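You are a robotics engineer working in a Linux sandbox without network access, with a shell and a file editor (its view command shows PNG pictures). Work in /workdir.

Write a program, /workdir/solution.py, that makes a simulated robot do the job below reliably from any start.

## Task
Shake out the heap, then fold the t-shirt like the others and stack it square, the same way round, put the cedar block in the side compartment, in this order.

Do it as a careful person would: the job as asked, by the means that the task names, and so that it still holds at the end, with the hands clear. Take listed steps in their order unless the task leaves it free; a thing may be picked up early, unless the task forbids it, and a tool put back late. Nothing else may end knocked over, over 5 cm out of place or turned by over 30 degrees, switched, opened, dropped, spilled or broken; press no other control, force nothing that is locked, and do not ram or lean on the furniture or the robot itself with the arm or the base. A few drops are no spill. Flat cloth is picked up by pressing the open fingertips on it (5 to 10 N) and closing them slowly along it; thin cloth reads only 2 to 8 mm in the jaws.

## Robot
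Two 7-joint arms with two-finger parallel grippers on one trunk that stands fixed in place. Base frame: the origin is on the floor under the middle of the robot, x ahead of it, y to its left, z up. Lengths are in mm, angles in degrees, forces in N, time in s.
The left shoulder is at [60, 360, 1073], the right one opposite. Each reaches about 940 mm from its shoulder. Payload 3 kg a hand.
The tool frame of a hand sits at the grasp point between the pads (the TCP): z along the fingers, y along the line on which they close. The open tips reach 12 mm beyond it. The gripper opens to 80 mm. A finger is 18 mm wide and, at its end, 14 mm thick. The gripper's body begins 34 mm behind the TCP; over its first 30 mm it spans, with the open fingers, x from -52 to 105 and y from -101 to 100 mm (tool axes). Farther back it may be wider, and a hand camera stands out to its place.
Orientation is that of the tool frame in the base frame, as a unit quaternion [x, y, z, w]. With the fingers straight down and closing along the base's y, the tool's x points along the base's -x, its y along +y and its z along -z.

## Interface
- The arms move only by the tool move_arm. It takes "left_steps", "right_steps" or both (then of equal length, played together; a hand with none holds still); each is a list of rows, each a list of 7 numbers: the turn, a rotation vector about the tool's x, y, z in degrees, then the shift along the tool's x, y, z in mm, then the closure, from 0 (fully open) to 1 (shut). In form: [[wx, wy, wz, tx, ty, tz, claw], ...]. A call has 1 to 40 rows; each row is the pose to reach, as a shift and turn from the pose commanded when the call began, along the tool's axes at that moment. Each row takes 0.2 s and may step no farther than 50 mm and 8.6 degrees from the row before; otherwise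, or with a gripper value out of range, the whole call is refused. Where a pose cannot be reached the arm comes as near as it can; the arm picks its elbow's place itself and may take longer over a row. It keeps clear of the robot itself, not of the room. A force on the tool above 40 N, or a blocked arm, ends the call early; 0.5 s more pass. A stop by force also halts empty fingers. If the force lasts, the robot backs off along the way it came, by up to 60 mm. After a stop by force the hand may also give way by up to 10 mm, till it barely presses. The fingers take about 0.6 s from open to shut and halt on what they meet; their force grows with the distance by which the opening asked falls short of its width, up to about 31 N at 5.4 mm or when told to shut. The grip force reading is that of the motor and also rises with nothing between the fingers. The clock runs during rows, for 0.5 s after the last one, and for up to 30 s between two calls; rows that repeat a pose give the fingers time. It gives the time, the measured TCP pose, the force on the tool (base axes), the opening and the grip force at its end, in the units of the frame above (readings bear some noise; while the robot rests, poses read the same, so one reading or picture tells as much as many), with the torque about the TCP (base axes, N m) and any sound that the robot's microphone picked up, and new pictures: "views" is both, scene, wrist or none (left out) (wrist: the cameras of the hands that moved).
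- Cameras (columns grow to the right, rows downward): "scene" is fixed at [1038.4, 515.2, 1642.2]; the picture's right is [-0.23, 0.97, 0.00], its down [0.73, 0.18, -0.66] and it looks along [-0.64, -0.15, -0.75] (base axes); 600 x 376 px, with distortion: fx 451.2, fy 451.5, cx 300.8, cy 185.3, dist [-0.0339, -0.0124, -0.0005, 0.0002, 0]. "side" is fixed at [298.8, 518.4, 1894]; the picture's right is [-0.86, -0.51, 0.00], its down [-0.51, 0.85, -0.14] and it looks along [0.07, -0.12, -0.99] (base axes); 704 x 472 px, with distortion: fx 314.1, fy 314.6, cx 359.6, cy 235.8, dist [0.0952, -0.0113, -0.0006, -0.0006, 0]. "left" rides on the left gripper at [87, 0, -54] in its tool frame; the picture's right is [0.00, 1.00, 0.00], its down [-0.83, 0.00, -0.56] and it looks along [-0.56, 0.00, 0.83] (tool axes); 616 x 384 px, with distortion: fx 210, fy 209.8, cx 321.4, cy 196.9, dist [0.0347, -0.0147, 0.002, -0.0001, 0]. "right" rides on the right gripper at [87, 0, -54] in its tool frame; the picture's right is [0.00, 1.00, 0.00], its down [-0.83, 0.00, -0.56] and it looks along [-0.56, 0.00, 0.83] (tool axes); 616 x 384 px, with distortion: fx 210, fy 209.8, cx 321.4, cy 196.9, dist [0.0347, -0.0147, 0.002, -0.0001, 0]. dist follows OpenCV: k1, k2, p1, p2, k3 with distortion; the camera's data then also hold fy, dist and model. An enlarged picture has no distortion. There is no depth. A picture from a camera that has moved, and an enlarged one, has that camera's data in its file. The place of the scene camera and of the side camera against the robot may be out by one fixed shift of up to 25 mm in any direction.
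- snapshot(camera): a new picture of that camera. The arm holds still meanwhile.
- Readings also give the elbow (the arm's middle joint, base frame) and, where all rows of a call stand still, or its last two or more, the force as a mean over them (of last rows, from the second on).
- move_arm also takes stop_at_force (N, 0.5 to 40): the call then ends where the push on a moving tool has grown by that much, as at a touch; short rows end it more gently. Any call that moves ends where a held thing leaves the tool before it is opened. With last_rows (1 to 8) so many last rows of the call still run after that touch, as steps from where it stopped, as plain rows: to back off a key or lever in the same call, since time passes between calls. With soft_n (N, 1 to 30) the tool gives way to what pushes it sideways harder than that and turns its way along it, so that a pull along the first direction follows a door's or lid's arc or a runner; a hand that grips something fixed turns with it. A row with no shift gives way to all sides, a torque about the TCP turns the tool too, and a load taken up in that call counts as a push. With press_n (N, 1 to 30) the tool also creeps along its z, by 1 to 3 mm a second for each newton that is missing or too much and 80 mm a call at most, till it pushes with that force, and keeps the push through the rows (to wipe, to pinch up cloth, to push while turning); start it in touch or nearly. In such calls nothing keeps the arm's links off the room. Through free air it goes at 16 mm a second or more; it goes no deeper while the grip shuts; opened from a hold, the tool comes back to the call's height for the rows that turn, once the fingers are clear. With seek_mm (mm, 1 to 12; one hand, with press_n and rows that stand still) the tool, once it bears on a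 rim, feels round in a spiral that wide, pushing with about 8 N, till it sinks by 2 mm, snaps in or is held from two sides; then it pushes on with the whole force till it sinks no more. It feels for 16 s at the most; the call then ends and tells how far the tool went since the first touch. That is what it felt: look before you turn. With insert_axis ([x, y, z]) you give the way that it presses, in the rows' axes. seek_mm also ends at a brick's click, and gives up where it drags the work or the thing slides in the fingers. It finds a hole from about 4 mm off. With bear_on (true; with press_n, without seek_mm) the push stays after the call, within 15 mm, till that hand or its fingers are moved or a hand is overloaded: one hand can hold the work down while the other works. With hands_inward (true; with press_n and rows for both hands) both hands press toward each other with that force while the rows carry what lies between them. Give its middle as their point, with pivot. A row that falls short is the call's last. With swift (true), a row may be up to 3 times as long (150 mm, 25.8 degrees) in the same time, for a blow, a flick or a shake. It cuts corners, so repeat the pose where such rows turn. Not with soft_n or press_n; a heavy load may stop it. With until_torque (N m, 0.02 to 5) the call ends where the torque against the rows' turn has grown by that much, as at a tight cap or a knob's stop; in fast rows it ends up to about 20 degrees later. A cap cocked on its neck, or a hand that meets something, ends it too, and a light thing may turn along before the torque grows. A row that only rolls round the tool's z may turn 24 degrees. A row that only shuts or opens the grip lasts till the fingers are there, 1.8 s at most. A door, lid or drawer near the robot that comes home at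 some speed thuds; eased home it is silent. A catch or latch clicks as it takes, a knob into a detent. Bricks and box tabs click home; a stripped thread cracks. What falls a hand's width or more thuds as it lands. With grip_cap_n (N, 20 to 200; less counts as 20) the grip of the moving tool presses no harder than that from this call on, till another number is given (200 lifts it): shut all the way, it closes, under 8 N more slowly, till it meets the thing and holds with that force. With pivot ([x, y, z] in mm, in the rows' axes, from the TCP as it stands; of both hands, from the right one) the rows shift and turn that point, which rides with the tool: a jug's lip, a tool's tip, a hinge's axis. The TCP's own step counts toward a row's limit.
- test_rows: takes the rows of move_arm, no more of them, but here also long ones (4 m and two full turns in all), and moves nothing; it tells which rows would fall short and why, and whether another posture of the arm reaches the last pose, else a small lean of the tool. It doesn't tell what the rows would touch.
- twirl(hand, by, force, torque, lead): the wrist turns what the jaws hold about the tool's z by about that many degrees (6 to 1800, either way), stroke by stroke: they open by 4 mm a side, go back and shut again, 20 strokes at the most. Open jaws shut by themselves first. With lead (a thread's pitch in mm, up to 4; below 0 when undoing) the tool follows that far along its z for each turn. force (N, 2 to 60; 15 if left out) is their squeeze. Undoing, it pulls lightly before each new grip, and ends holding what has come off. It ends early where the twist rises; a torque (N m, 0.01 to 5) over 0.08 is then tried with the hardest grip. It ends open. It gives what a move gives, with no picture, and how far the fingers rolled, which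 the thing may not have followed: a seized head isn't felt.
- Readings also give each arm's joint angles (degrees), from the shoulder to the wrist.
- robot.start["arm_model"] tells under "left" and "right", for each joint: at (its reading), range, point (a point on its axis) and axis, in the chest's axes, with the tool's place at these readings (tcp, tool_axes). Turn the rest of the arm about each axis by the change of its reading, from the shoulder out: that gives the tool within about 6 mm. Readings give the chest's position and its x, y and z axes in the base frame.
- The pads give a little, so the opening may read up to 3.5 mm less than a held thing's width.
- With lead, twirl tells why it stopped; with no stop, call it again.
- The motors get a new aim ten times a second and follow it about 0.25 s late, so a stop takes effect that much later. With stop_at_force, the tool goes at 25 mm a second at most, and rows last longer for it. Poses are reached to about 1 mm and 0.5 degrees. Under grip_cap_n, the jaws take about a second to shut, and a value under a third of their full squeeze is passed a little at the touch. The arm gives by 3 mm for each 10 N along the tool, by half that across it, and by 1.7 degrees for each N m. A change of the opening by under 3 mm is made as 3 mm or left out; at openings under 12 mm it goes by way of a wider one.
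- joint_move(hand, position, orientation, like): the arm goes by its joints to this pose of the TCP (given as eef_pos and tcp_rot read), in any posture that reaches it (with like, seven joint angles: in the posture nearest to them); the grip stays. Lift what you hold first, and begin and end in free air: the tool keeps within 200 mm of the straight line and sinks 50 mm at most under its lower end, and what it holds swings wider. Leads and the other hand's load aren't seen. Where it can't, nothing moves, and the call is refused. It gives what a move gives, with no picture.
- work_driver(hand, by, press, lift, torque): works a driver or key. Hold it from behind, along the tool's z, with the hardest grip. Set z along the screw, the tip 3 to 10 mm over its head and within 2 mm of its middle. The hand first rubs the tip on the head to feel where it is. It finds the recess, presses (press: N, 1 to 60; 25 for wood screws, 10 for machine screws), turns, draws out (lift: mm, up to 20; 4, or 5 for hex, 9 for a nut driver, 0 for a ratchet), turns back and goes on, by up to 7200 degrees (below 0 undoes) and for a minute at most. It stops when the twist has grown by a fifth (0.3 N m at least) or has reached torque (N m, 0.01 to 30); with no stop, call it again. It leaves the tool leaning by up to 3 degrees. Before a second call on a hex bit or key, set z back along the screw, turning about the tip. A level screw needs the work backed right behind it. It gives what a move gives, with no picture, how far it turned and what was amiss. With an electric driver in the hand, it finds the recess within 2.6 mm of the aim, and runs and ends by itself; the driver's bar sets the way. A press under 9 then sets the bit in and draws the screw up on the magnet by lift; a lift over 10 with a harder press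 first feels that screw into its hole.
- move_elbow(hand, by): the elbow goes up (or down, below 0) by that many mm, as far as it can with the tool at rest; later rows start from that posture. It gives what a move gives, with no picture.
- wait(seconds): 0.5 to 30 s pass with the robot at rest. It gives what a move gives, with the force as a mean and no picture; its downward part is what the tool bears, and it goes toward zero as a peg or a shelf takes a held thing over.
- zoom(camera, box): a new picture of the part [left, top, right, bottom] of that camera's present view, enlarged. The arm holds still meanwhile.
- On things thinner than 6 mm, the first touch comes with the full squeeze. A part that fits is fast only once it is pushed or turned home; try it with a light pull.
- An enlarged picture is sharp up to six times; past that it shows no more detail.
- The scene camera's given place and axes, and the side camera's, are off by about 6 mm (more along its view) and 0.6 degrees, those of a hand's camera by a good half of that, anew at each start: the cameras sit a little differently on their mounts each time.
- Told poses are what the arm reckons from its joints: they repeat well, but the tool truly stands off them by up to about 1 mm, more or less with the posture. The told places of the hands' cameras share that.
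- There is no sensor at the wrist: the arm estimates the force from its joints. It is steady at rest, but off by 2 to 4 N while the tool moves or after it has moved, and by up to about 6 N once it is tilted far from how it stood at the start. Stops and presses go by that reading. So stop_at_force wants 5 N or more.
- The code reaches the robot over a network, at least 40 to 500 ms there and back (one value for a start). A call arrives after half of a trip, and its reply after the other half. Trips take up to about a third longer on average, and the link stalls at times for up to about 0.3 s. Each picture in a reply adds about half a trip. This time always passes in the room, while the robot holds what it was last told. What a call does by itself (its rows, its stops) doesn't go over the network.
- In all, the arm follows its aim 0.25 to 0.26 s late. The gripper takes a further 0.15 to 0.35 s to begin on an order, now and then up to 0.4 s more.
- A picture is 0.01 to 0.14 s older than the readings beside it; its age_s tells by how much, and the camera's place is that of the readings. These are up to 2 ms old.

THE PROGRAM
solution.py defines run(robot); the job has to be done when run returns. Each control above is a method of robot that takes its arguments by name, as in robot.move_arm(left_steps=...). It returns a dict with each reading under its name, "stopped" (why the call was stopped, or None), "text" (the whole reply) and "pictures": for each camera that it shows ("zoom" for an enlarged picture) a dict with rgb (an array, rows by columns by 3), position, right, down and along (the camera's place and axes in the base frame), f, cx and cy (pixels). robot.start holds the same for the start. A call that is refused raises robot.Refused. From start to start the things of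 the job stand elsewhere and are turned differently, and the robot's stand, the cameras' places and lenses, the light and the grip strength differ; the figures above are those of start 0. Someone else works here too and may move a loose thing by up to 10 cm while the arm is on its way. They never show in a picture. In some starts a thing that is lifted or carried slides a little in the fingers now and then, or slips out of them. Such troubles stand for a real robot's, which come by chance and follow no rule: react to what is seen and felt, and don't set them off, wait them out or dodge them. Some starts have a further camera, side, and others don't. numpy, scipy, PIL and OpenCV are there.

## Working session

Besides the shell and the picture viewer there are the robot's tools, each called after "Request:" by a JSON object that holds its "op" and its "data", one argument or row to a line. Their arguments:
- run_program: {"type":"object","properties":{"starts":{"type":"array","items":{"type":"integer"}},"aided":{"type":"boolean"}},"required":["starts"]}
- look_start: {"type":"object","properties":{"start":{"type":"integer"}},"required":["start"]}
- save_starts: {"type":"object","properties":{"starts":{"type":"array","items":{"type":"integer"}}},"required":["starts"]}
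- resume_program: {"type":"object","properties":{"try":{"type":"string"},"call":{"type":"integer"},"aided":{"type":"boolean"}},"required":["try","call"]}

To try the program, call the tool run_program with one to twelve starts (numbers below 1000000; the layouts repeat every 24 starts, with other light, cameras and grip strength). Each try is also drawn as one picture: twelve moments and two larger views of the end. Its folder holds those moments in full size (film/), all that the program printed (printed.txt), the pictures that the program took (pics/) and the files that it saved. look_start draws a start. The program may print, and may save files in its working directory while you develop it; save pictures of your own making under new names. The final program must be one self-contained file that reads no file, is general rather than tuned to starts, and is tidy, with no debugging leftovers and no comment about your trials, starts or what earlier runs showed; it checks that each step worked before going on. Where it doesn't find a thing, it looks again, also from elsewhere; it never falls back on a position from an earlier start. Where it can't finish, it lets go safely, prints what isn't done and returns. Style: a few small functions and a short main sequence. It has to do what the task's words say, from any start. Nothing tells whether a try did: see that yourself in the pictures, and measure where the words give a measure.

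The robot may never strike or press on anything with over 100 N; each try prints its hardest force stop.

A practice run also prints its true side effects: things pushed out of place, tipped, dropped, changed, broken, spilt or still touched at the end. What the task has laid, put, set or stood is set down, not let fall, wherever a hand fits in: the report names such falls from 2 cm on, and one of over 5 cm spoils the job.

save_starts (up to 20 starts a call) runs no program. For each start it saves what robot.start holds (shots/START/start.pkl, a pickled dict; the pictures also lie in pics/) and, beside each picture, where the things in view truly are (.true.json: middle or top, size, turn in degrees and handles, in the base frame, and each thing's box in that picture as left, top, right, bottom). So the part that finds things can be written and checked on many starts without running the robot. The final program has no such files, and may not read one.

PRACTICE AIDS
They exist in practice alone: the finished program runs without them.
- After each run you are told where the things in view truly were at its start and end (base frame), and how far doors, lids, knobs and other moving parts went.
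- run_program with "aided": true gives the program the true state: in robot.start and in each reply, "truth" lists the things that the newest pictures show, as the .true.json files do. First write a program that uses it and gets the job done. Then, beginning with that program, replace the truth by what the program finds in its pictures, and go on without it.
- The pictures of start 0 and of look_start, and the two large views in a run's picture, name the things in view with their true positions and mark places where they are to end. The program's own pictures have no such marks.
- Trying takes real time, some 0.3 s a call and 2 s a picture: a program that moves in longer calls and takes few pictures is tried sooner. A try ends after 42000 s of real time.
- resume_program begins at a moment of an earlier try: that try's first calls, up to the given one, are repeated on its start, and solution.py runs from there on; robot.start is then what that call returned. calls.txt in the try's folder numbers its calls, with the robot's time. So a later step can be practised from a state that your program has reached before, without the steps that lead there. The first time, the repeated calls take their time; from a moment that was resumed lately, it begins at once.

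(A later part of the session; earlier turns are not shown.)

```bash
cd /workdir && sed -n 1,420p dev/job.py
```

```text
# ---------------------------------------------------------------- the table

class Bench:
    """What is known of the table and the things on it, and the arms that work there.

    `corner` is the site of a hem corner of the shirt, and `hanger` that of a place to lift it by so that
    the wanted corner hangs lowest; both head out of the cloth, and are None while they are not known.
    """

    def __init__(self, arms, nearer):
        self.arms, self.corner, self.hanger = arms, None, None
        self.rest = {h: viewing(h, above((640 - nearer, (400 - nearer) * SIDE[h]), 0), 480, 0) for h in HANDS}
        self.lookouts = {"left": pose(self.rest["left"][:3], 85, 5 * way(85)), "right": viewing("right", above((680, 0), 0), 480, 0)}
        self.look_round()
        self.map_table()
        pile = self.patch("red")
        hand = nearest_hand(pile)
        self.rest[hand] = viewing(hand, above(pile, 0), 440)
        self.photograph(self.rest)
        self.map_table()
        pile = self.patch("red")
        picture = arms.photo(hand, above(pile, TRAY_HEIGHT), 260)
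        self.home = self.tray = find_tray(picture, pile, range(0, 360, 3))
        pile = find_pile(picture, self.tray)
        self.pile_spot = (*spot_of(self.tray, pile), wrap(pile[2] - self.tray[2]))
        self.shirt, self.block = self.patch("yellow"), self.likeliest_block()
        self.map_room()
        note("bench", self.home, pile, self.shirt, self.block)

    def photograph(self, poses):
        self.arms.move({h: [q] for h, q in poses.items()}, step=100)
        self.pictures += [self.arms.photo(h) for h in poses]
        self.plans = [Plan(picture, above((500, 100), 0), (700, 1200), 4) for picture in self.pictures]

    def look_round(self):
        """Take new pictures of the whole table from several places."""
        self.pictures = []
        for hand in reversed(HANDS):
            self.withdraw(hand)
        for poses in (self.rest, self.lookouts):
            self.photograph(poses)

    def map_table(self):
        """Work out where the table top lies and where it is bare."""
        self.plan = self.plans[0]
        self.near = np.minimum(*(radius(h, self.plan.xy) for h in HANDS)) < 950
        bare = np.any([bare_wood(plan) for plan in self.plans], 0)
        heap = max((largest(plan.yellow & self.near, 6) for plan in self.plans), key=np.sum)
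        labels, _ = ndimage.label(bare)
        overlap = np.bincount(labels[bare & convex_hull(largest(bare) | heap)], minlength=labels.max() + 1)
        self.bare = bare & ((overlap > 0.2 * np.bincount(labels.ravel())) | (overlap > 1000))[labels]
        self.inland = distance_inside(convex_hull(self.bare), self.plan.cell)

    def patch(self, colour):
        """The middle of the largest patch of a colour on the table within reach."""
        patches = [largest(getattr(plan, colour) & self.near & (self.inland > -100), 6) for plan in self.plans]
        patches = [self.plan.xy[p].mean(0) for p in patches if p.sum() > max(0.6 * max(map(np.sum, patches)), 600)]
        if not patches:
            raise Failure(f"no {colour} shirt is to be seen")
        return np.median(patches, 0)

    def likeliest_block(self):
        finds = []
        for picture in self.pictures:
            plan = Plan(picture, above((600, 100), BLOCK[2]), (400, 800), 3.5)
            allowed = (self.depth(plan.xy) > 10) & (norm(plan.xy - picture["position"][:2]) < 550)
            finds.append(find_block(plan, allowed & (outside(self.tray, *TRAY_AREA, plan.xy) > 12), range(0, 180, 10)))
        note("blocks", *[(round(float(s), 2), site) for s, site in finds])
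        return max(finds, key=lambda find: sum(max(s, 0) for s, site in finds if norm(site[:2] - find[1][:2]) < 25) + find[0])[1]

    def map_room(self):
        """Work out how far each place is from the things that stay; the heap and the tray do not count."""
        xy = self.plan.xy
        heap = np.sum([plan.yellow for plan in self.plans], 0) >= 0.5 * np.maximum(np.sum([plan.seen for plan in self.plans], 0), 1)
        heap = ndimage.binary_dilation(largest(heap & (norm(xy - self.shirt) < 250)), iterations=6)
        taken = (self.inland > 12) & ~self.bare & ~heap & (outside(self.home, *TRAY_AREA, xy) > 30)
        taken = ndimage.binary_opening(taken) | (outside(self.block, (-35, 35), (-17, 17), xy) < 4)
        self.clear = distance_inside(~taken, self.plan.cell)

    def depth(self, points):
        """How far points lie inside the table's edge."""
        return self.plan.value(self.inland, points)

    def room(self, points, tray=True):
        """How far points lie from other things; an overlap counts fourfold."""
        room = self.plan.value(self.clear, points)
        for site in (self.home, self.tray) if tray else ():
            room = np.minimum(room, outside(site, *TRAY_AREA, points))
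        return np.minimum(room, 4 * room)

    def level(self, point):
        """The height of the cloth at a point: on the table or on the pile."""
        return 8 + PILE_HEIGHT * (outside(self.tray, *TRAY_AREA, point[None, :2])[0] < -15)

    def hindrance(self, hand, points, level):
        """By how much points are too far off, too near the table's edge or too near other things to be gripped."""
        shortfalls = radius(hand, points) - 812, 25 - self.depth(points), 45 - self.room(points, tray=level < TRAY_HEIGHT)
        return np.maximum(shortfalls, 0).max(0)

    def pile(self, tray):
        return site_at(tray, *self.pile_spot)

    def withdraw(self, hand):
        if not self.arms.holds(hand) and norm(self.arms[hand][:3] - self.rest[hand][:3]) > 20:
            self.arms.go(hand, self.rest[hand])

    def look(self, point, size, height, hand=None):
        """An enlarged picture of a circle round a point, from above."""
        hand = hand or min(HANDS, key=lambda h: norm(self.rest[h][:2] - point[:2]))
        self.withdraw(OTHER[hand])
        with suppress(Failure):
            self.arms.go(hand, viewing(hand, above(point, height), max(300, 1.7 * size)))
        return self.arms.photo(hand, above(point, height), size)


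def nearest_hand(point):
    return min(HANDS, key=lambda h: radius(h, point))


def study_table(arms):
    for nearer in (0, 60):
        with suppress(Failure):
            return Bench(arms, nearer)
    return Bench(arms, 120)


# ---------------------------------------------------------------- choosing where to work

def best_sites(margins, count=1):
    """The sites that keep all of margins(*sites) widest."""
    random = np.random.default_rng(0)
    sites = random.uniform([250, -800, -180], [950, 900, 180], (4000 * count ** 2, count, 3))
    for spread in 0.8 ** np.arange(16):
        narrowest = np.array([m.reshape(len(sites), -1).min(1) for m in margins(*sites.swapaxes(0, 1))])
        order = np.argsort(np.logaddexp.reduce(-narrowest / 12, 0))[:80]
        best, margin = sites[order[0]], narrowest[:, order[0]]
        sites = np.vstack([sites[order], np.repeat(sites[order], 12, 0) + random.normal(size=(960, count, 3)) * spread * [60, 60, 20]])
    note("site", best.ravel(), np.round(margin).astype(int))
    return best


def reach(hand, points, limit, least=380):
    """How far points lie within a hand's reach, and not too near either shoulder."""
    return np.min([limit - radius(hand, points), radius(hand, points) - least, radius(OTHER[hand], points) - 235], 0)


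def apart(left, right):
    """How far each of two hands at these points keeps to its own side of the other's arm."""
    margins = []
    for hand, own, other in (("left", left, right), ("right", right, left)):
        out, offset = unit(own - SHOULDER[hand][:2]), other - own
        margins.append(SIDE[hand] * (offset[..., 0] * out[..., 1] - offset[..., 1] * out[..., 0])
                       + np.maximum((offset * out).sum(-1), 0))
    return np.minimum(*margins)


def plan_trail(bench, holder, taker, hang, low):
    """Where one hand can draw the shirt out, rather to the right, for a hand to take its trailing tip."""
    run, held_up = hang - low + 30, low > 100

    def margins(site):
        tip, end = places(site, [(10, 0), (50 if held_up else 130, 0)]), place(site, run)
        yield from (reach(holder, site[..., :2], 900), reach(holder, end, 900 if held_up else 855), reach(taker, tip, 810))
        yield from (bench.room(places(site, grid((-45 if held_up else -20, run), (-70, 70)))), bench.depth(tip) - 50)
        yield bench.depth(end) + (60 if held_up else -30)
        yield norm(places(site, [(0, 0), (run, 0)]) - bench.rest[OTHER[holder]][:2]) - 260
        yield apart(tip[..., 0, :], end) - 120 if held_up else 100 - 70 * way(site[..., 2])[..., 1]
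    return best_sites(margins)[0]


def plan_spread(bench, side, gap, run, cloth, pinches):
    """Where both hands can lay the shirt down along a site, the left one on the given side of it."""
    def margins(site):
        tracks = {h: places(site, [(0, side * SIDE[h] * gap / 2), (run, side * SIDE[h] * gap / 2)]) for h in HANDS}
        yield from (reach(h, tracks[h], np.array([915, 900 if run < 300 else 865])) for h in HANDS)
        yield from (apart(*tracks.values()) - 120, bench.room(places(site, cloth)), bench.depth(places(site, cloth)) + 60)
        for hand, spot in pinches.items():
            yield from (reach(hand, place(site, *spot), 810), bench.depth(place(site, *spot)) - 35)
    return best_sites(margins)[0]


def tray_margins(bench, tray, strip):
    """The margins of a site for the tray: a free way there, firm support, and the pile within reach of both hands."""
    points = places(tray, grid(*TRAY_AREA))
    for share in (0, 0.25, 0.5, 0.75):
        on_its_way = points + share * (places(bench.home, grid(*TRAY_AREA)) - points)
        yield np.minimum(bench.room(on_its_way, tray=False), 2 * outside(strip, *STRIP_AREA, on_its_way))
    yield 2 * outside(tray, *TRAY_AREA, places(strip, grid(*STRIP_AREA)))
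    yield from (3 * (bench.depth(tray[..., :2]) - 68), 3 * (62 - abs(wrap(tray[..., 2] - bench.home[2]))))
    yield reach(nearest_hand(bench.home), place(tray, TRAY_WALL), 780, 320)
    laying = {h: places(bench.pile(tray), [(ahead, SIDE[h] * LIFT_GAP / 2) for ahead in LAYING]) for h in HANDS}
    yield from (reach(h, laying[h], np.array([925, 900])) for h in HANDS)
    yield apart(*laying.values()) - 30


def plan_strip(bench):
    """Where to fold the strip, so that the tray can come near enough to take it."""
    def margins(strip, tray):
        points = places(strip, grid(*STRIP_AREA))
        yield from (bench.room(points), (bench.depth(points) + 110) / 2.5)
        yield 2 * (bench.depth(places(strip, [(0, -55), (0, 55), (200, -55), (200, 55)])) - 25)
        folding = {h: places(strip, [(195 * SIDE[h], 85), (195 * SIDE[h], -110)]) for h in HANDS}
        lifting = {h: place(strip, 0, 103 * SIDE[h]) for h in HANDS}
        for h in HANDS:
            yield from (reach(h, folding[h], np.array([870, 922]), 330), 1.5 * reach(h, lifting[h], 795))
        yield from (apart(*folding.values()) - 90, apart(*lifting.values()) - 80)
        yield from tray_margins(bench, tray, strip)
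    return best_sites(margins, 2)[0]


# ---------------------------------------------------------------- handling cloth

def pinch(arms, poses, thickness=1.5):
    """Press the open fingertips on cloth and close them along it; once more if they catch less than a thickness."""
    for hand, q in poses.items():
        arms.go(hand, shifted(q, -130 * rotation(q)[:, 2]))
    for push, least in ((8, thickness), (10, 0.6)):
        arms.move({h: [q] for h, q in poses.items()}, step=35)
        if any(arms[h][2] > q[2] + 7 for h, q in poses.items()):
            raise Failure("a finger came down on something hard")
        start = min(q[6] for q in poses.values())
        claws = [start, *np.linspace(start, SHUT, round(11 - 10 * start)), SHUT]
        if arms.play({h: [shifted(arms[h], (*way(q[3]) * 0.6 * (row % 2), 0), claw) for row, claw in enumerate(claws)]
                      for h, q in poses.items()}, press_n=push):
            arms.part_elbows()
            arms.grip(poses, SHUT)
        poses = {h: q for h, q in poses.items() if not arms.holds(h, least)}
        if not poses:
            return
        arms.grip(poses, start)
        arms.move({h: [shifted(q, (0, 0, 15))] for h, q in poses.items()})
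    raise Failure("the fingers caught no cloth")


def check_hold(arms, hands):
    if not all(arms.holds(h) for h in hands):
        raise Failure("the shirt slipped from the fingers")


def shake(arms, hands):
    arms.move({h: [shifted(arms[h], (0, 0, -90 * low)) for low in (1, 1, 0, 0) * 2] for h in hands}, step=100)
    check_hold(arms, hands)


def held_line(arms):
    """The middle between the hands, the heading from the right one to the left one, and their distance."""
    left, right = arms["left"][:3], arms["right"][:3]
    return (left + right)[:2] / 2, heading(left - right), norm(left - right)


def carry(arms, stops, across, gap, floor=0, tilt=0, **options):
    """Move both hands through (middle, height) stops, a gap apart along the heading `across`."""
    here, now, _ = held_line(arms)
    turn = wrap(across - now)
    height = (arms["left"][2] + arms["right"][2]) / 2 - TABLE
    shares = np.linspace(0, 1, int(abs(turn) / 20) + 2)[1:]
    stops = ([(here + s * (stops[0][0] - here), height + s * (stops[0][1] - height), s * turn) for s in shares]
             + [(middle, height, turn) for middle, height in stops[1:]])
    goals = {h: [] for h in HANDS}
    for middle, height, turned in stops:
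        outward = {h: SIDE[h] * way(now + turned) for h in HANDS}
        for _ in range(3):
            points = {h: above(middle + outward[h] * gap / 2, height) for h in HANDS}
            poses = {h: reaching(h, points[h], arms[h][3] + turned, floor, -tilt * outward[h]) for h in HANDS}
            middle = middle + sum(poses[h][:2] - points[h][:2] for h in HANDS)
        for h in HANDS:
            goals[h].append(poses[h])
    arms.move(goals, **options)
    check_hold(arms, HANDS)


def hang_out(arms, middle, across, height, shortest, longest):
    """Raise what both hands hold, bring it over a place, pull it taut and shake it. Returns the hands' gap."""
    here, now, gap = held_line(arms)
    gap = min(gap, longest - 40)
    carry(arms, [(here, height)], now, gap - 10)
    carry(arms, [(middle, height)], across, gap - 10)
    carry(arms, [(middle, height)], across, longest, stop_at_force=5)
    note("taut", round(gap), round(held_line(arms)[2]))
    gap = held_line(arms)[2] - 10
    carry(arms, [(middle, height)], across, gap)
    if gap < shortest:
        arms.let_go(["right"])
        raise Failure("the hands hold the shirt by the wrong places")
    shake(arms, HANDS)
    return gap


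def lay_down(arms, site, side, lengths, hang, low):
    """Shake the shirt between both hands and lay it down along a site, its lower edge first."""
    across = site[2] + 90 * side
    gap = hang_out(arms, place(site, (hang - low) / 2), across, hang + 105, *lengths)
    carry(arms, [(site[:2], hang + 10)] + [(site[:2], hang)] * 2 + [(place(site, hang - low), low)], across, gap - 5, step=35)


def trail(bench, hand, taker, hang, low):
    """Lift the shirt with one hand, shake it, and draw it out so that its lowest tip trails. Returns the tip's site."""
    arms, site = bench.arms, plan_trail(bench, hand, taker, hang, low)
    bench.withdraw(OTHER[hand])
    arms.move({hand: [reaching(hand, above(arms[hand], 570), arms[hand][3])]})
    shake(arms, [hand])
    yaw = azimuth(hand, site)
    arms.move({hand: [reaching(hand, above(site, height), yaw) for height in (540, hang, hang)]})
    arms.move({hand: [reaching(hand, above(place(site, hang - low + 30), low), yaw)]}, step=35)
    bench.shirt = place(site, hang / 2)
    check_hold(arms, [hand])
    return site_at(site, 50 if low > 100 else 110, turn=180)


def put_down(bench, hand, hang=480):
    """Shake the shirt with the hand that holds it, lay it down and let go. Returns the site of its lowest tip."""
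    tip = trail(bench, hand, "right", hang, 30)
    bench.arms.let_go([hand])
    return tip


def take_edge(bench, hand, site, lane=200):
    """Pinch the shirt just inside its foremost point in a lane along a site; farther in if that catches nothing."""
    level = bench.level(site)
    for size in (32, 55):
        cloth = Cloth(bench.look(site, 200, level, hand), above(site, level), 300)
        bench.shirt = cloth.points.mean(0)
        ahead, aside = spots_of(site, cloth.outline)
        edge = cloth.outline[np.argmax(ahead - 2 * np.maximum(abs(aside) - lane, 0) - 3 * bench.hindrance(hand, cloth.outline, level))]
        point = cloth.inside(edge, size)
        note("tip", hand, point, size, bench.hindrance(hand, edge[None], level))
        out = azimuth(hand, point)
        closing = 90 + (out if size < 40 else heading(edge - point))
        with suppress(Failure):
            return pinch(bench.arms, {hand: gripping(hand, above(point, level + 16), closing, out)})
    raise Failure("the edge of the shirt could not be picked up")


def hand_for(point):
    return "right" if radius("right", point) < 800 else nearest_hand(point)


def locate_shirt(bench):
    """The points that the shirt covers, seen from above it."""
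    for _ in range(4):
        level, before = bench.level(bench.shirt) + 17, bench.shirt
        try:
            points = Cloth(bench.look(before, 300, level, hand_for(before)), above(before, level), 420).points
        except Failure:
            bench.look_round()
            bench.shirt = bench.patch("yellow")
            continue
        bench.shirt = points.mean(0)
        if norm(before - bench.shirt) < 150:
            return points
    raise Failure("the shirt does not stay where it is seen")


def grab_heap(bench):
    """Take hold of the shirt by its middle. Returns the hand, and how far the shirt will hang down from it."""
    arms, points = bench.arms, locate_shirt(bench)
    hand, level = hand_for(bench.shirt), bench.level(bench.shirt)
    point = points[np.argmin(norm(points - bench.shirt) + 5 * bench.hindrance(hand, points, level))]
    out = azimuth(hand, point)
    q = shifted(gripping(hand, above(point, level + 34), out + 90, out), claw=OPEN)
    bench.withdraw(OTHER[hand])
    arms.go(hand, shifted(q, (0, 0, 100)))
    arms.move({hand: [shifted(q, (0, 0, 40))]})
    arms.move({hand: [q]}, stop_at_force=8)
    arms.grip([hand], SHUT)
    if not arms.holds(hand, 1.5):
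        arms.grip([hand], PINCH)
        pinch(arms, {hand: arms[hand]})
    return hand, min(norm(points - point).max() + 170 + 2 * norm(point - bench.shirt), 500)


# ---------------------------------------------------------------- the tray

def locate_tray(bench):
    """Look where the tray stands. Returns the picture."""
    picture = bench.look(bench.tray, 250, TRAY_HEIGHT, nearest_hand(bench.home))
    bench.tray = find_tray(picture, bench.tray, bench.tray[2] + np.arange(-45, 46, 3))
    return picture


def tray_is_at(bench, site, slack=15):
    return norm(bench.tray[:2] - site[:2]) < slack and abs(wrap(bench.tray[2] - site[2])) < slack / 3


def push_tray(bench, goal):
    """Take the tray by the outer wall of its side compartment and slide it toward a site."""
    arms, hand, tray = bench.arms, nearest_hand(bench.home), bench.tray
    turn = wrap(goal[2] - tray[2])
    walls = [above(place(site, TRAY_WALL), 21) for site in (tray, goal)]
    start = gripping(hand, walls[0], tray[2], azimuth(hand, walls[0]) - 45 * SIDE[hand] - turn / 2, twist=0)
    end = gripping(hand, walls[1], goal[2], start[3] + turn, twist=0)
    for q, site in ((start, tray), (end, goal)):
        q[4:6] -= 12 * way(site[2])
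    arms.go(hand, shifted(start, (0, 0, 110)))
    arms.move({hand: [shifted(start, (0, 0, 25))]})
    if not arms.move({hand: [start]}, stop_at_force=10):
        arms.grip([hand], SHUT)
    if arms.holds(hand):
        with suppress(Failure):
            arms.move({hand: [shifted(end, claw=SHUT)]}, step=25)
        bench.tray = goal + (arms[hand] - end)[[0, 1, 3]]
    arms.let_go([hand])


def slide_tray(bench, goal):
    """Bring the tray to a site. Returns the picture that shows it there."""
    for tries_left in (3, 2, 1, 0):
        picture = locate_tray(bench)
        if tray_is_at(bench, goal):
            return picture
        if tries_left:
            push_tray(bench, goal)
    raise Failure("the tray does not go where it is pushed")


def fetch_pile(bench, fold):
    """Slide the tray to where both hands reach the pile from the strip. Returns the pile's site."""
    locate_tray(bench)
```

```bash
cd /workdir && sed -n 415,700p dev/job.py; cat dev/dbg.py; cat build.sh
```

```text
    raise Failure("the tray does not go where it is pushed")


def fetch_pile(bench, fold):
    """Slide the tray to where both hands reach the pile from the strip. Returns the pile's site."""
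    locate_tray(bench)
    if not tray_is_at(bench, bench.home, 30):
        bench.home = bench.tray
    picture = slide_tray(bench, best_sites(lambda tray: tray_margins(bench, tray, fold))[0])
    return find_pile(picture, bench.tray)


# ---------------------------------------------------------------- the shirt

def take_corner(bench, corner, hanger):
    """Take a hem corner with the right hand: the lowest tip, when the shirt hangs by its middle or by a shoulder."""
    if bench.arms.holds("left"):
        corner = put_down(bench, "left")
    elif hanger is not None:
        take_edge(bench, hand_for(hanger), hanger, lane=8)
        corner = put_down(bench, hand_for(hanger))
    elif corner is None:
        corner = put_down(bench, *grab_heap(bench))
    take_edge(bench, "right", corner)


def spread(bench):
    """With a hem corner in the right hand, go by the far sleeve to the near shoulder, and lay the shirt flat.

    Returns the site of that corner.
    """
    arms = bench.arms
    take_edge(bench, "left", trail(bench, "right", "left", 500, 210))
    site = plan_spread(bench, 1, 480, 200, grid((10, 120), (-110, 90)) + grid((120, 210), (-130, 220)), {"left": (45, 30)})
    lay_down(arms, site, 1, (455, 510), 325, 125)
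    arms.let_go(["left"])
    take_edge(bench, "left", site_at(site, 80, 25, 180), lane=8)
    site = plan_spread(bench, -1, 385, 350, grid((50, 350), (-205, 200)) + grid((0, 50), (-190, -50)),
                       {"left": (285, -190), "right": (285, 175)})
    lay_down(arms, site, -1, (290, 430), 372, 22)
    arms.let_go(HANDS)
    bench.shirt = place(site, 195)
    return site_at(site, 300, 150, 45)


def lay_flat(bench):
    """Shake the shirt out and lay it flat, from however it lies or hangs."""
    corner, hanger, bench.corner, bench.hanger = bench.corner, bench.hanger, None, None
    if not bench.arms.holds("right"):
        take_corner(bench, corner, hanger)
    if corner is None:
        bench.corner = spread(bench)
    else:
        bench.hanger = spread(bench)  # if the same tip fails twice, it is no hem corner


def inspect_flat(bench):
    """Check that the shirt lies flat, front up. Returns the ends of the line along which its near side is to fold."""
    picture = bench.look(bench.shirt, 300, 6, "left")
    cloth = Cloth(picture, above(bench.shirt, 6), 400)
    fit, site = find_flat_shirt(picture, above(bench.shirt, 6))
    note("flat", round(fit, 2), site)
    if fit < 0.77:
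        raise Failure("the shirt does not lie flat")
    neck = cloth.neck(place(site, 205))
    neck[2] = site[2] + wrap(neck[2] - site[2]) / 2
    front_up = front_band(bench.arms.photo("left", above(place(neck, -30), 6), 110), neck) > 0.027
    bench.corner, bench.hanger = None, site_at(neck, -40, -100 if front_up else 100)
    if not front_up or not 0 < wrap(site[2]) < 180:
        raise Failure("the shirt lies the wrong way round")
    ahead, aside = spots_of(site, cloth.outline)
    far_corner = cloth.outline[np.argmax(-aside - 1.3 * ahead)]
    seam, hem = cloth.outline[spots_of(neck, cloth.outline)[1] > 0], cloth.outline[(ahead < -150) & (aside > 0)]
    if not len(hem) or norm(far_corner - place(site, -200, -145)) > 50:
        raise Failure("the hem does not lie flat")
    top = seam[np.argmin(abs(norm(seam - neck[:2]) - 6 - STRIP_WIDTH / 2))]
    bottom = hem[np.argmin(abs(norm(hem - far_corner) - 136 - STRIP_WIDTH / 2) + 3 * np.maximum(22 - bench.depth(hem), 0))]
    note("neck", neck, far_corner, round(norm(bottom - far_corner)), spot_of(site, bottom), bench.depth(bottom[None]))
    return {"left": cloth.inside(top, 32), "right": cloth.inside(bottom, 32) + 10 * way(site[2])}


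def fold_sides(bench, ends, strip):
    """Lift the flat shirt along a line beside the collar, and lay it down with both sides folded under."""
    arms, along = bench.arms, heading(ends["left"] - ends["right"])
    turn = wrap(strip[2] - along)
    pinch(arms, {h: gripping(h, above(ends[h], 24), along + 90, azimuth(h, ends[h]) - 45 * SIDE[h] - turn / 2) for h in HANDS})
    bench.hanger = None
    gap = hang_out(arms, strip[:2], strip[2], 440, 320, 420)
    stops = [(315 - 1.5 * STRIP_WIDTH, 345)] * 3 + [(-20 - STRIP_WIDTH / 2, STRIP_WIDTH + 10), (STRIP_WIDTH / 2 - 5, 20)]
    carry(arms, [(place(strip, 0, aside), height) for aside, height in stops], strip[2], gap - 5, step=30)
    arms.let_go(HANDS)
    bench.shirt, bench.hanger = strip[:2], site_at(strip, 160, -66)


def inspect_strip(bench, strip):
    """Check that the strip is even, with the collar in its middle. Returns the site of its last fold."""
    cloth = Cloth(bench.look(place(strip, 25), 250, 12), above(strip, 12), 330)
    site = oblong(cloth.points[spots_of(strip, cloth.points)[0] > -60], strip[2])
    neck = cloth.neck(place(site, spots_of(site, cloth.points)[0].max()))
    fold = site_at(np.array([*neck[:2], site[2]]), -FOLD_LINE)
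    fold = site_at(fold, 0, cloth.edges(fold, [0]).mean())
    fold[2] += wrap(heading(neck[:2] - fold[:2]) - site[2]) / 2
    note("strip", fold, "neck", spot_of(fold, neck), round(wrap(neck[2] - fold[2])), np.round(cloth.edges(fold, range(-150, 200, 50)).T).astype(int).tolist())
    if abs(abs(cloth.edges(fold, range(-50, 151, 50))) - STRIP_WIDTH / 2).max() > 17 or abs(spot_of(fold, neck)[1]) > 18:
        raise Failure("the sides are not folded evenly")
    return fold


def fold_onto_pile(bench, fold, pile):
    """Lift the strip by its middle, all layers together, and lay it on the pile with the hem half underneath."""
    arms, top = bench.arms, PILE_HEIGHT + FOLD_LINE
    pinch(arms, {h: shifted(gripping(h, above(place(fold, 0, SIDE[h] * LIFT_GAP / 2), 30), fold[2], fold[2] - 90 * SIDE[h],
                                     10, range(LIFT_TILT, 24, 3)), claw=WIDE) for h in HANDS}, thickness=4)
    bench.hanger = None
    here, now, gap = held_line(arms)
    first, last = (place(pile, ahead) for ahead in LAYING)
    carry(arms, [(here, 100)], now, gap + 3, tilt=LIFT_TILT, step=25)
    carry(arms, [(here, top + 30)], now, gap + 3, tilt=LIFT_TILT, step=30)
    carry(arms, [(first, top + 25)] * 3, pile[2] + 90, gap + 3, tilt=LIFT_TILT, step=30)
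    carry(arms, [(first, top + 5)] * 2 + [(last, PILE_HEIGHT + 30)], pile[2] + 90, gap + 3, TRAY_HEIGHT, LIFT_TILT, step=25)
    arms.let_go(HANDS)
    bench.shirt = pile[:2]


def inspect_stack(bench, pile):
    """Check the folded shirt's size and edges against the pile's, and that its collar shows in the middle."""
    level = PILE_HEIGHT + 14
    cloth = Cloth(bench.look(pile, 190, level), above(pile, level), 260)
    low, high = np.percentile(spots_of(pile, cloth.points), (0, 100), 1)
    misfit = np.abs([high - low - FOLDED_SIZE, high - FOLDED_SIZE / 2, low + FOLDED_SIZE / 2]).max()
    bulge = abs(np.median(cloth.edges(pile, range(-90, 91, 15)), 0) - (low[1], high[1])).max()
    note("stack", low, high, high - low, "misfit", round(misfit), "bulge", round(bulge), np.round(cloth.edges(pile, range(-90, 91, 45)).T).astype(int).tolist())
    collar = spot_of(pile, cloth.neck(place(pile, FOLDED_SIZE[0] / 2)))[1]
    note("collar", round(collar))
    if misfit > 24 or bulge > 15 or abs(collar) > 22:
        raise Failure("the folded shirt does not sit square on the pile")


def tidy_up(bench, keep_hold=False):
    """Free the hands and put the tray back. One hand may keep its hold on the shirt for the next try."""
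    arms, tray_out = bench.arms, not tray_is_at(bench, bench.home)
    holder = next((h for h in reversed(HANDS) if arms.holds(h) and arms[h][2] > TABLE + 90), None)
    for hand in HANDS:
        if hand != holder and arms.claw[hand] != OPEN:
            arms.let_go([hand])
    if holder and (tray_out or not keep_hold):
        bench.corner = put_down(bench, holder)
    if tray_out:
        stacked = bench.level(bench.shirt) > PILE_HEIGHT
        slide_tray(bench, bench.home)
        if stacked:
            bench.shirt, bench.hanger = bench.pile(bench.tray)[:2], site_at(bench.pile(bench.tray), 60, -66)


def stack_shirt(bench):
    """Shake out, fold and stack the shirt, and begin again from how it lies whenever a check fails."""
    strip = plan_strip(bench)
    for tries_left in reversed(range(12)):
        try:
            tidy_up(bench, keep_hold=True)
            lay_flat(bench)
            fold_sides(bench, inspect_flat(bench), strip)
            fold = inspect_strip(bench, strip)
            pile = fetch_pile(bench, fold)
            fold_onto_pile(bench, fold, pile)
            return inspect_stack(bench, pile)
        except Failure as failure:
            note("AGAIN", failure, traceback.format_exc().splitlines()[-6:-1:2])
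            if not tries_left or bench.arms.reply["time"] > PATIENCE_S:
                raise
            print(f"Beginning the shirt again: {failure}.")


# ---------------------------------------------------------------- the block

def locate_block(bench, hand, height, yaw=None):
    """The block's site from one look at where it was."""
    near = above(bench.block, BLOCK[2])
    bench.arms.go(hand, viewing(hand, near, height, yaw))
    plan = Plan(bench.arms.photo(hand, near, 0.5 * height), near, 0.6 * height, 1.5)
    score, site = find_block(plan, bench.depth(plan.xy) > 0, range(0, 180, 3))
    note("block", round(score, 2), site)
    if score < 0.3:
        raise Failure("the block is not where it was")
    return site


def block_poses(hand, block, goal, floor):
    """Poses that take the block by its ends and set it down, leaning alike: away from the right of the goal site."""
    for tilt in (-18, 18):
        with suppress(Failure):
            yaw = goal[2] + 90 * np.sign(tilt)
            end = gripping(hand, above(goal, floor + 17), goal[2], yaw, 0, [tilt])
            start = gripping(hand, above(block, 19), block[2], end[3], 0, [tilt])
            if abs(wrap(end[3] - yaw)) < 1:
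                return shifted(start, claw=OPEN), shifted(end, claw=SHUT)
    raise Failure("the block is out of reach")


def move_block(bench, hand, goal, floor):
    """Carry the block to a site. Two looks from opposite sides cancel the camera's error."""
    arms = bench.arms
    yaw = block_poses(hand, bench.block, goal, floor)[0][3]
    opposite = min(yaw - 180, yaw + 180, key=lambda y: abs(feasible_yaw(hand, bench.block, y) - y))
    first, second = (locate_block(bench, hand, 210, y) for y in (opposite, yaw))
    if norm(first[:2] - second[:2]) > 20:
        raise Failure("the block has moved")
    bench.block = second + np.array([*(first - second)[:2], wrap(first[2] - second[2], 180)]) / 2
    start, end = block_poses(hand, bench.block, goal, floor)
    arms.move({hand: [shifted(start, (0, 0, 70)), shifted(start, (0, 0, 20))]})
    if arms.move({hand: [start]}, stop_at_force=7):
        raise Failure("a finger came down on the block")
    arms.grip([hand], SHUT)
    if abs(arms.opening(hand) - BLOCK[0]) > 5:
        raise Failure("the block is not between the fingers")
    arms.move({hand: [shifted(start, (0, 0, 42), SHUT), shifted(end, (0, 0, 44 - floor)), shifted(end, (0, 0, 28))]})
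    arms.move({hand: [end]}, stop_at_force=6)
    if arms[hand][2] > end[2] + 9:
        raise Failure("the block met something on its way down")


def block_route(bench):
    """The hand, goal and floor height for the block's next move: into the compartment, or else nearer to it."""
    goal = min((site_at(bench.tray, COMPARTMENT + 3, aside, 90) for aside in (-60, 60)), key=lambda site: norm(site[:2]))
    for hand in sorted(HANDS, key=lambda h: radius(h, goal)):
        with suppress(Failure):
            block_poses(hand, bench.block, goal, TRAY_FLOOR)
            return hand, goal, TRAY_FLOOR
    goal = best_sites(lambda site: [bench.room(site[..., :2]) - 60, bench.depth(site[..., :2]) - 50,
                                    *(reach(h, site[..., :2], 760) for h in HANDS)])[0]
    hand = nearest_hand(bench.block)
    return hand, np.array([*goal[:2], azimuth(hand, goal) + 90]), 0


def stow_block(bench):
    """Move the block until a look shows it in the side compartment."""
    arms, play = bench.arms, 10
    for _ in range(14):
        hand, goal, floor = block_route(bench)
        bench.withdraw(OTHER[hand])
        before = bench.block
        try:
            bench.block = locate_block(bench, hand, 320)
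        except Failure:
            bench.look_round()
            bench.block = bench.likeliest_block()
            continue
        if (abs(spot_of(bench.tray, bench.block) - (COMPARTMENT, 0)) < (play, 115)).all():
            return
        if norm(bench.block[:2] - before[:2]) < 30:
            try:
                move_block(bench, hand, goal, floor)
                play = 18
            except Failure as failure:
                print(f"Beginning the block again: {failure}.")
                play = 10
            if arms.claw[hand] == SHUT:
                bench.block = np.array([*arms[hand][:2], arms[hand][3] + 90])
            arms.grip([hand], OPEN)
    raise Failure("it would not go in")


# ---------------------------------------------------------------- the job

def clear_hands(bench):
    bench.arms.grip(HANDS, OPEN)
    for hand in HANDS:
        bench.withdraw(hand)


def run(robot):
    try:
        bench = study_table(Arms(robot))
    except Failure as failure:
        print(f"Nothing is done: {failure}.")
        return
    for step, undone in ((stack_shirt, "The t-shirt is not folded and stacked neatly"),
                         (tidy_up, "The tray is not back in its place"),
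                         (stow_block, "The cedar block is not in the side compartment"),
                         (clear_hands, "The hands are not clear")):
        try:
            step(bench)
        except Failure as failure:
            print(f"{undone}: {failure}.")


# ---------------------------------------------------------------- development aids
import os, pickle, time, traceback
np.set_printoptions(precision=1, suppress=True, linewidth=200)
LOG = open('log.txt', 'a')
def note(*a):
    LOG.write(' '.join(str(x) for x in a).replace('np.float32','').replace('np.float64','').replace('array','') + '\n'); LOG.flush()
try: START = int(os.getcwd().split('start')[-1].split('_')[0])
except ValueError: START = -1
FILM = True
class Spy:
    def __init__(s, robot):
        s.r = robot; s.start = robot.start; s.Refused = robot.Refused; s.n = 0; s.truth = {}; s.t0 = time.time()
    def __getattr__(s, name):
        def call(**k):
            s.n += 1
            rows = k.get('left_steps') or k.get('right_steps') or []
            if name == 'move_arm' and FILM and len(rows) > 2 and 'press_n' not in k and any(k.get(h + '_steps', [[0]])[0][-1] == 1 for h in HANDS): k['views'] = 'scene'
            r = getattr(s.r, name)(**k)
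            for t in r.get('truth') or []: s.truth[t['name']] = t
            if r.get('pictures'):
                if 'views' not in k: pickle.dump({k2: v for k2, v in r.items()}, open(f'{s.n:03d}_{k.get("camera", "m")}{"z" if name == "zoom" else ""}.pkl', 'wb'))
                t = next((t for t in r.get('truth') or [] if t['name'] == 'yellow t-shirt'), None)
                note(f'  #{s.n} {name} {k.get("camera")}', *([np.int32(t['own_corners']).tolist(), np.int32(t['neck']), t['lies_open'], t['top_z']] if t else []))
            if 'left_eef_pos' in r:
                rows = len(k.get('left_steps') or k.get('right_steps') or [])
                note(f'  #{s.n} t={r["time"]} ({time.time() - s.t0:.0f}) {rows or name}', *[f'{h[0].upper()}{np.round(r[h + "_eef_pos"]).astype(int)} F{np.round(r[h + "_ft_force"]).astype(int)} o{r[h + "_opening"]} j{np.round(r[h + "_joint angles"]).astype(int)}' for h in HANDS if h + '_steps' in k or k.get('hand') == h], (r['stopped'] or '')[:110], *[l[:160] for l in r['text'].splitlines() if 'short' in l or 'thud' in l or 'sound' in l])
            return r
        return call
cd /workdir; cat dev/core.py dev/see.py dev/dbg.py dev/job.py $1 > solution.py
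```

```bash
cd /workdir && cat tmp/fk2.py tmp/fake.py tmp/pl.py tmp/bn.py; cat tmp/lib.py; grep -h taut runs/016*/log.txt | head -50
```

```text
import sys,os; sys.path[:0]=['/workdir','/workdir/tmp']
os.chdir('/workdir/tmp/w')
from fake import *
import glob,traceback,time
import solution as S
from solution import *
from o1 import frame
def pic(n,k): return list(pickle.load(open(sorted(glob.glob(f'/workdir/runs/014_start{n}/{k:03d}_*.pkl'))[0],'rb'))['pictures'].values())[0]
class F(Fake):
    def __init__(s,n):
        st=pickle.load(open(f'/workdir/shots/{n%24}/start.pkl','rb')); Fake.__init__(s,st,None); s.q=[pic(n,k) for k in(1,2,4,5,7,8,10,11,12)]; s.worst=[0,999,0,0]; s.big=False; s.arms=None
    def nxt(s): return s.q.pop(0) if len(s.q)>1 else s.q[0]
    def snapshot(s,camera): return dict(pictures={camera:s.nxt()})
    def zoom(s,camera,box): return dict(pictures={'zoom':s.nxt()})
    def move_arm(s,**k):
        r=Fake.move_arm(s,**k); r['stopped']=None
        if s.big:
            for h in HANDS:
                if s.st[h+'_opening']<5: s.st[h+'_opening']=r[h+'_opening']=70
        if len(s.q)==1:
          A=s.arms; old=A.reply; A.reply=r
          s.worst=[max(s.worst[0],*[span(h,A[h]) for h in HANDS]),min(s.worst[1],norm(A['left'][:3]-A['right'][:3])),min(s.worst[2],*[r[h+'_joint angles'][6] for h in HANDS]),max(s.worst[3],*[r[h+'_joint angles'][6] for h in HANDS])]; A.reply=old
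          if V: print('   ',*[np.int32(A2) for A2 in (Arms.__getitem__(type('x',(),dict(reply=r,claw=A.claw)),h) for h in HANDS)])
        return r
V=os.environ.get('V')
out=[]
real={k:getattr(S,k) for k in('find_tray','find_pile','carry','Cloth','lay_down','take_edge','fold_sides','fold_onto_pile','stow_block','Arms','Spy','Bench')}
def shape(site,poly):
    c=real['Cloth'].__new__(real['Cloth']); P=places(site,poly); o=P.min(0)-10
    m=cv2.fillPoly(np.zeros((600,600),np.uint8),[np.int32((P-o)/1.5)],1)
    e=cv2.findContours(m,cv2.RETR_EXTERNAL,cv2.CHAIN_APPROX_NONE)[0][0][:,0]
    c.points=np.argwhere(m)[:,::-1]*1.5+o; c.outline=e*1.5+o; return c
sym=lambda p:p+[(a,-b) for a,b in p[::-1]]
FLAT=sym([(190,0),(210,52),(160,220),(70,220),(50,150),(-205,150)]); STRIP=sym([(195,0),(215,52),(200,90),(-200,90)]); PACK=sym([(90,0),(112,52),(100,92),(-112,92)])
for n in map(int,sys.argv[1:]):
    out.clear(); t0=time.time(); st={}
    for k,v in real.items(): setattr(S,k,v)
    k,o,a,ax=frame(n); R=F(n)
    def note(*x):
        if x[0]=='site':
            s=x[1].reshape(-1,3); out.append('  '+' '.join(str(np.int32([*((q[:2]-o)@ax.T)[::-1],wrap(q[2]-a)])) for q in s)+f' {x[2].min()} {x[2].clip(-99,99)}')
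        elif x[0] not in('blocks','tray','tip','taut'): out.append(' '.join(str(y) for y in x))
    S.note=note; S.Spy=lambda r:r
    def arms_(r): R.arms=real['Arms'](r); return R.arms
    S.Arms=arms_
    def bench_(arms):
        b=st['b']=real['Bench'](arms); S.find_tray=lambda p,near,ang: near; S.find_pile=lambda p,t: b.pile(t); return b
    S.Bench=bench_
    def take_edge(bench,hand,near,outward,lane=200):
        bench.look(near,200,8,hand); p=near+way(outward)*25; o_=azimuth(hand,p); pinch(bench.arms,{hand:gripping(hand,above(p,24),o_+90,o_)})
    S.take_edge=take_edge
    def carry(arms,stops,across,gap,*a,**k):
        if 'stop_at_force' in k: gap={510:475,430:385}.get(gap,gap-35)
        real['carry'](arms,stops,across,gap,*a,**k)
    S.carry=carry
    def lay(arms,site,side,*a):
        real['lay_down'](arms,site,side,*a)
        if side<0: st['shape']=(np.array([*place(site,195),site[2]-90]),FLAT)
    S.lay_down=lay
    def fs(b,ends,strip): real['fold_sides'](b,ends,strip); st['shape']=(strip,STRIP)
    def fp(b,fold,pile):
        real['fold_onto_pile'](b,fold,pile); st['shape']=(pile,PACK)
    def sb(b): R.big=True; out.append(f'route {block_route(b)}'); real['stow_block'](b)
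    S.fold_sides=fs; S.fold_onto_pile=fp; S.stow_block=sb
    S.find_flat_shirt=lambda p,near:(.8,st['shape'][0]); S.front_band=lambda *a:.05
    S.Cloth=lambda p,c,s: shape(*st['shape']) if 'shape' in st else shape(np.array([*st['b'].shirt,0]),sym([(105,105),(-105,105)]))
    S.locate_block=lambda b,h,H,yaw=None:(b.arms.go(h,viewing(h,above(b.block,22),H,yaw)),b.block)[1]
    try: S.run(R)
    except Exception: out.append(traceback.format_exc()[-700:])
    print(n,k,'sim',round(R.t),'cpu',round(time.time()-t0),'worst',np.int32(R.worst)); print('\n'.join(out))
import numpy as np,pickle,sys,os
from scipy.spatial.transform import Rotation as Rot
class Fake:
    class Refused(Exception): pass
    def __init__(s,start,pics):
        s.start=start; s.st=dict(start); s.pics=pics; s.t=0
    def move_arm(s,**k):
        for h in('left','right'):
            rows=k.get(h+'_steps')
            if not rows: continue
            assert len(rows)<=40
            m=3 if k.get('swift') else 1
            P=np.vstack([np.zeros(7),rows]); Q=Rot.from_rotvec(P[:,:3],degrees=True)
            assert np.linalg.norm(np.diff(P[:,3:6],axis=0),axis=1).max()<=50*m,'step'
            assert np.degrees((Q[:-1].inv()*Q[1:]).magnitude()).max()<=8.6*m,'turn'
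            R=Rot.from_quat(s.st[h+'_tcp_rot']); p=np.array(s.st[h+'_eef_pos'])+R.apply(P[-1,3:6])
            sg=1 if h=='left' else -1
            # follow the roll of the last joint
            az=lambda p:np.degrees(np.arctan2(p[1]-360*sg,p[0]-60))
            dq=(Q[:-1].inv()*Q[1:]).as_rotvec(degrees=True)[:,2].sum()
            j=list(s.st[h+'_joint angles']); j[6]+=sg*(-dq-(az(p)-az(s.st[h+'_eef_pos']))); s.st[h+'_joint angles']=j
            s.st[h+'_eef_pos']=p.tolist(); s.st[h+'_tcp_rot']=(R*Q[-1]).as_quat().tolist(); n=len(rows)
            s.st[h+'_opening']=max(80*(1-P[-1,6]),3)
        s.t+=n*.2+.7; s.st['time']=round(s.t,1); s.st['text']=''; s.st['pictures']={}
        return dict(s.st)
    def snapshot(s,camera): return dict(pictures={camera:s.pics['pictures']['left']},truth=s.pics['truth'])
    def zoom(s,camera,box): return dict(pictures={'zoom':s.pics['pictures']['left']},truth=s.pics['truth'])
    def joint_move(s,hand,position,orientation,like):
        s.st[hand+'_eef_pos']=position; s.st[hand+'_tcp_rot']=orientation; s.st[hand+'_joint angles']=list(like); s.t+=2; s.st['time']=s.t; s.st['text']=''; s.st['pictures']={}
        return dict(s.st)
# planner on cached benches
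from lib import *
import time
exec(open('dev/job.py').read())
from o1 import frame
out=[]
def note(*a): out.append(a)
from bn import FA
def bench(n):
    f=f'tmp/w/bench{n}.pkl'
    b=Bench.__new__(Bench)
    if os.path.exists(f): b.__dict__=pickle.load(open(f,'rb')); return b
    run='014'; a=FA(run,n)
    if len(a.q)<7: a.q=FA(run,n).q
    b.__init__(a); d={k:v for k,v in b.__dict__.items() if k not in('arms','pictures','plans')}; pickle.dump(d,open(f,'wb')); return b
def draw(b,n,k,boxes):
    im=np.zeros(b.bare.shape+(3,),np.uint8); im[b.top]=(70,90,110); im[b.clear<0]=(200,200,200); im=cv2.resize(im,None,fx=2,fy=2,interpolation=0)
    px=lambda p:np.int32((np.array(p)[...,:2]-b.plan.xy[0,0])/2)
    for site,a,bb,col in [(b.home,(-150,150),(-150,150),(0,0,255))]+boxes:
        cv2.polylines(im,[px(places(site,[(a[0],bb[0]),(a[1],bb[0]),(a[1]+25,0),(a[1],bb[1]),(a[0],bb[1])]))],True,col,2)
    for h in HANDS: cv2.circle(im,px(SHOULDER[h]),8,(255,255,255),-1); cv2.circle(im,px(SHOULDER[h]),395,(120,120,120),1)
    im=np.ascontiguousarray(im[::-1,::-1].swapaxes(0,1))[:600,100:1100]; cv2.putText(im,f'{n} {k}',(10,40),0,1.3,(255,255,255),2); return im
if __name__=='__main__':
    ims=[]
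    for n in map(int,sys.argv[1:]):
        b=bench(n); k,o,a,ax=frame(n); out.clear(); t0=time.time()
        strip,tray=plan_strip(b)
        print(n,k,strip,tray,'turn',round(wrap(tray[2]-b.home[2])),'over',round(-b.depth(places(strip,grid((-205,220),(-90,90)))).min()),out[-1][2].clip(-99,99),round(time.time()-t0))
        ims.append(draw(b,n,k,[(strip,(-205,220),(-90,90),(0,255,255)),(tray,(-150,150),(-150,150),(255,0,255)),(b.pile(tray),(-114,114),(-94,94),(255,0,255))]))
    mont(ims,4,450,270)
# rebuild benches from a run's pictures
from lib import *
exec(open('dev/job.py').read())
def note(*a): print(' ',*a)
class FA:
    def __init__(s,run,n): s.q=[list(pickle.load(open(glob.glob(f'runs/{run}_start{n}/{k:03d}_*.pkl')[0],'rb'))['pictures'].values())[0] for k in (4,5,7,8,10,11,12) if glob.glob(f'runs/{run}_start{n}/{k:03d}_*.pkl')]
    def move(s,*a,**k): pass
    def photo(s,*a): return s.q.pop(0)
def bench(run,n):
    b=Bench.__new__(Bench)
    try: b.__init__(FA(run,n))
    except Failure as f: print('FAIL',f)
    return b
if __name__=='__main__':
    ims=[]
    for n in map(int,sys.argv[2:]):
        b=bench(sys.argv[1],n)
        for p in b.plans:
            im=np.uint8(p.rgb[...,::-1]*p.seen[...,None]).copy()
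            for m,c in ((b.top,(0,255,0)),(p.yellow,(255,0,0))):
                cv2.drawContours(im,cv2.findContours(np.uint8(m),cv2.RETR_LIST,cv2.CHAIN_APPROX_NONE)[0],-1,c,1)
            ims.append(np.ascontiguousarray(im[::-1,::-1].swapaxes(0,1)))
    mont(ims,3,600,350)
import sys,re,glob,pickle,os; sys.path[:0]=['/workdir','/workdir/tmp']; os.chdir('/workdir')
exec(open('dev/core.py').read()); exec(open('dev/see.py').read())
np.set_printoptions(precision=1, suppress=True, linewidth=200)
def note(*a): pass
from mont import mont
def shots(run,key,back,starts=None):
    for d in sorted(glob.glob(f'runs/{run}_start*')):
        n=int(d.split('start')[1])
        if starts and n not in starts: continue
        z=[]
        for l in open(d+'/log.txt'):
            m=re.match(r'  #(\d+) (zoom|snapshot)',l)
            if m: z.append(int(m[1]))
            if l.startswith(key):
                r=pickle.load(open(glob.glob(f'{d}/{z[-back]:03d}_*.pkl')[0],'rb'))
                t=next((t for t in r.get('truth') or [] if t['name']=='yellow t-shirt'),None)
                yield f'{n}/{z[-back]}',list(r['pictures'].values())[0],t,l
class View:
    def __init__(s,pic,c,half,w,name=''):
        s.p=Plan(pic,c,half,2*half/w); s.im=np.ascontiguousarray(np.uint8(s.p.rgb[...,::-1]*s.p.seen[...,None])[::-1,::-1].swapaxes(0,1)[...].swapaxes(0,1).swapaxes(0,1)); s.w=s.im.shape[0]
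        cv2.putText(s.im,name,(3,14),0,.5,(0,255,0),1)
    def px(s,q): a=(np.array(q)[...,:2]-s.p.xy[0,0])/s.p.cell; return np.int32(np.round(s.w-1-a[...,::-1]))
    def dot(s,q,col=(255,0,0),r=4): cv2.circle(s.im,s.px(q),r,col,1)
    def line(s,q,col=(255,0,0),closed=False): cv2.polylines(s.im,[s.px(q)],closed,col,1)
    def text(s,t,y=30): cv2.putText(s.im,t,(3,y),0,.45,(255,255,255),1)
    def truth(s,t):
        for q in t['own_corners']+[t['neck']]: s.dot(q,(255,255,255),3)
taut 416 492
taut 291 384
taut 418 507
taut 309 378
taut 390 509
taut 325 381
taut 365 410
taut 330 507
taut 404 496
taut 293 359
taut 360 399
taut 358 508
taut 322 396
taut 370 392
taut 402 509
taut 297 384
taut 364 406
taut 437 509
taut 313 399
taut 368 401
taut 370 508
taut 315 383
taut 419 509
taut 303 370
taut 332 431
taut 267 343
taut 402 495
taut 307 363
taut 362 401
```

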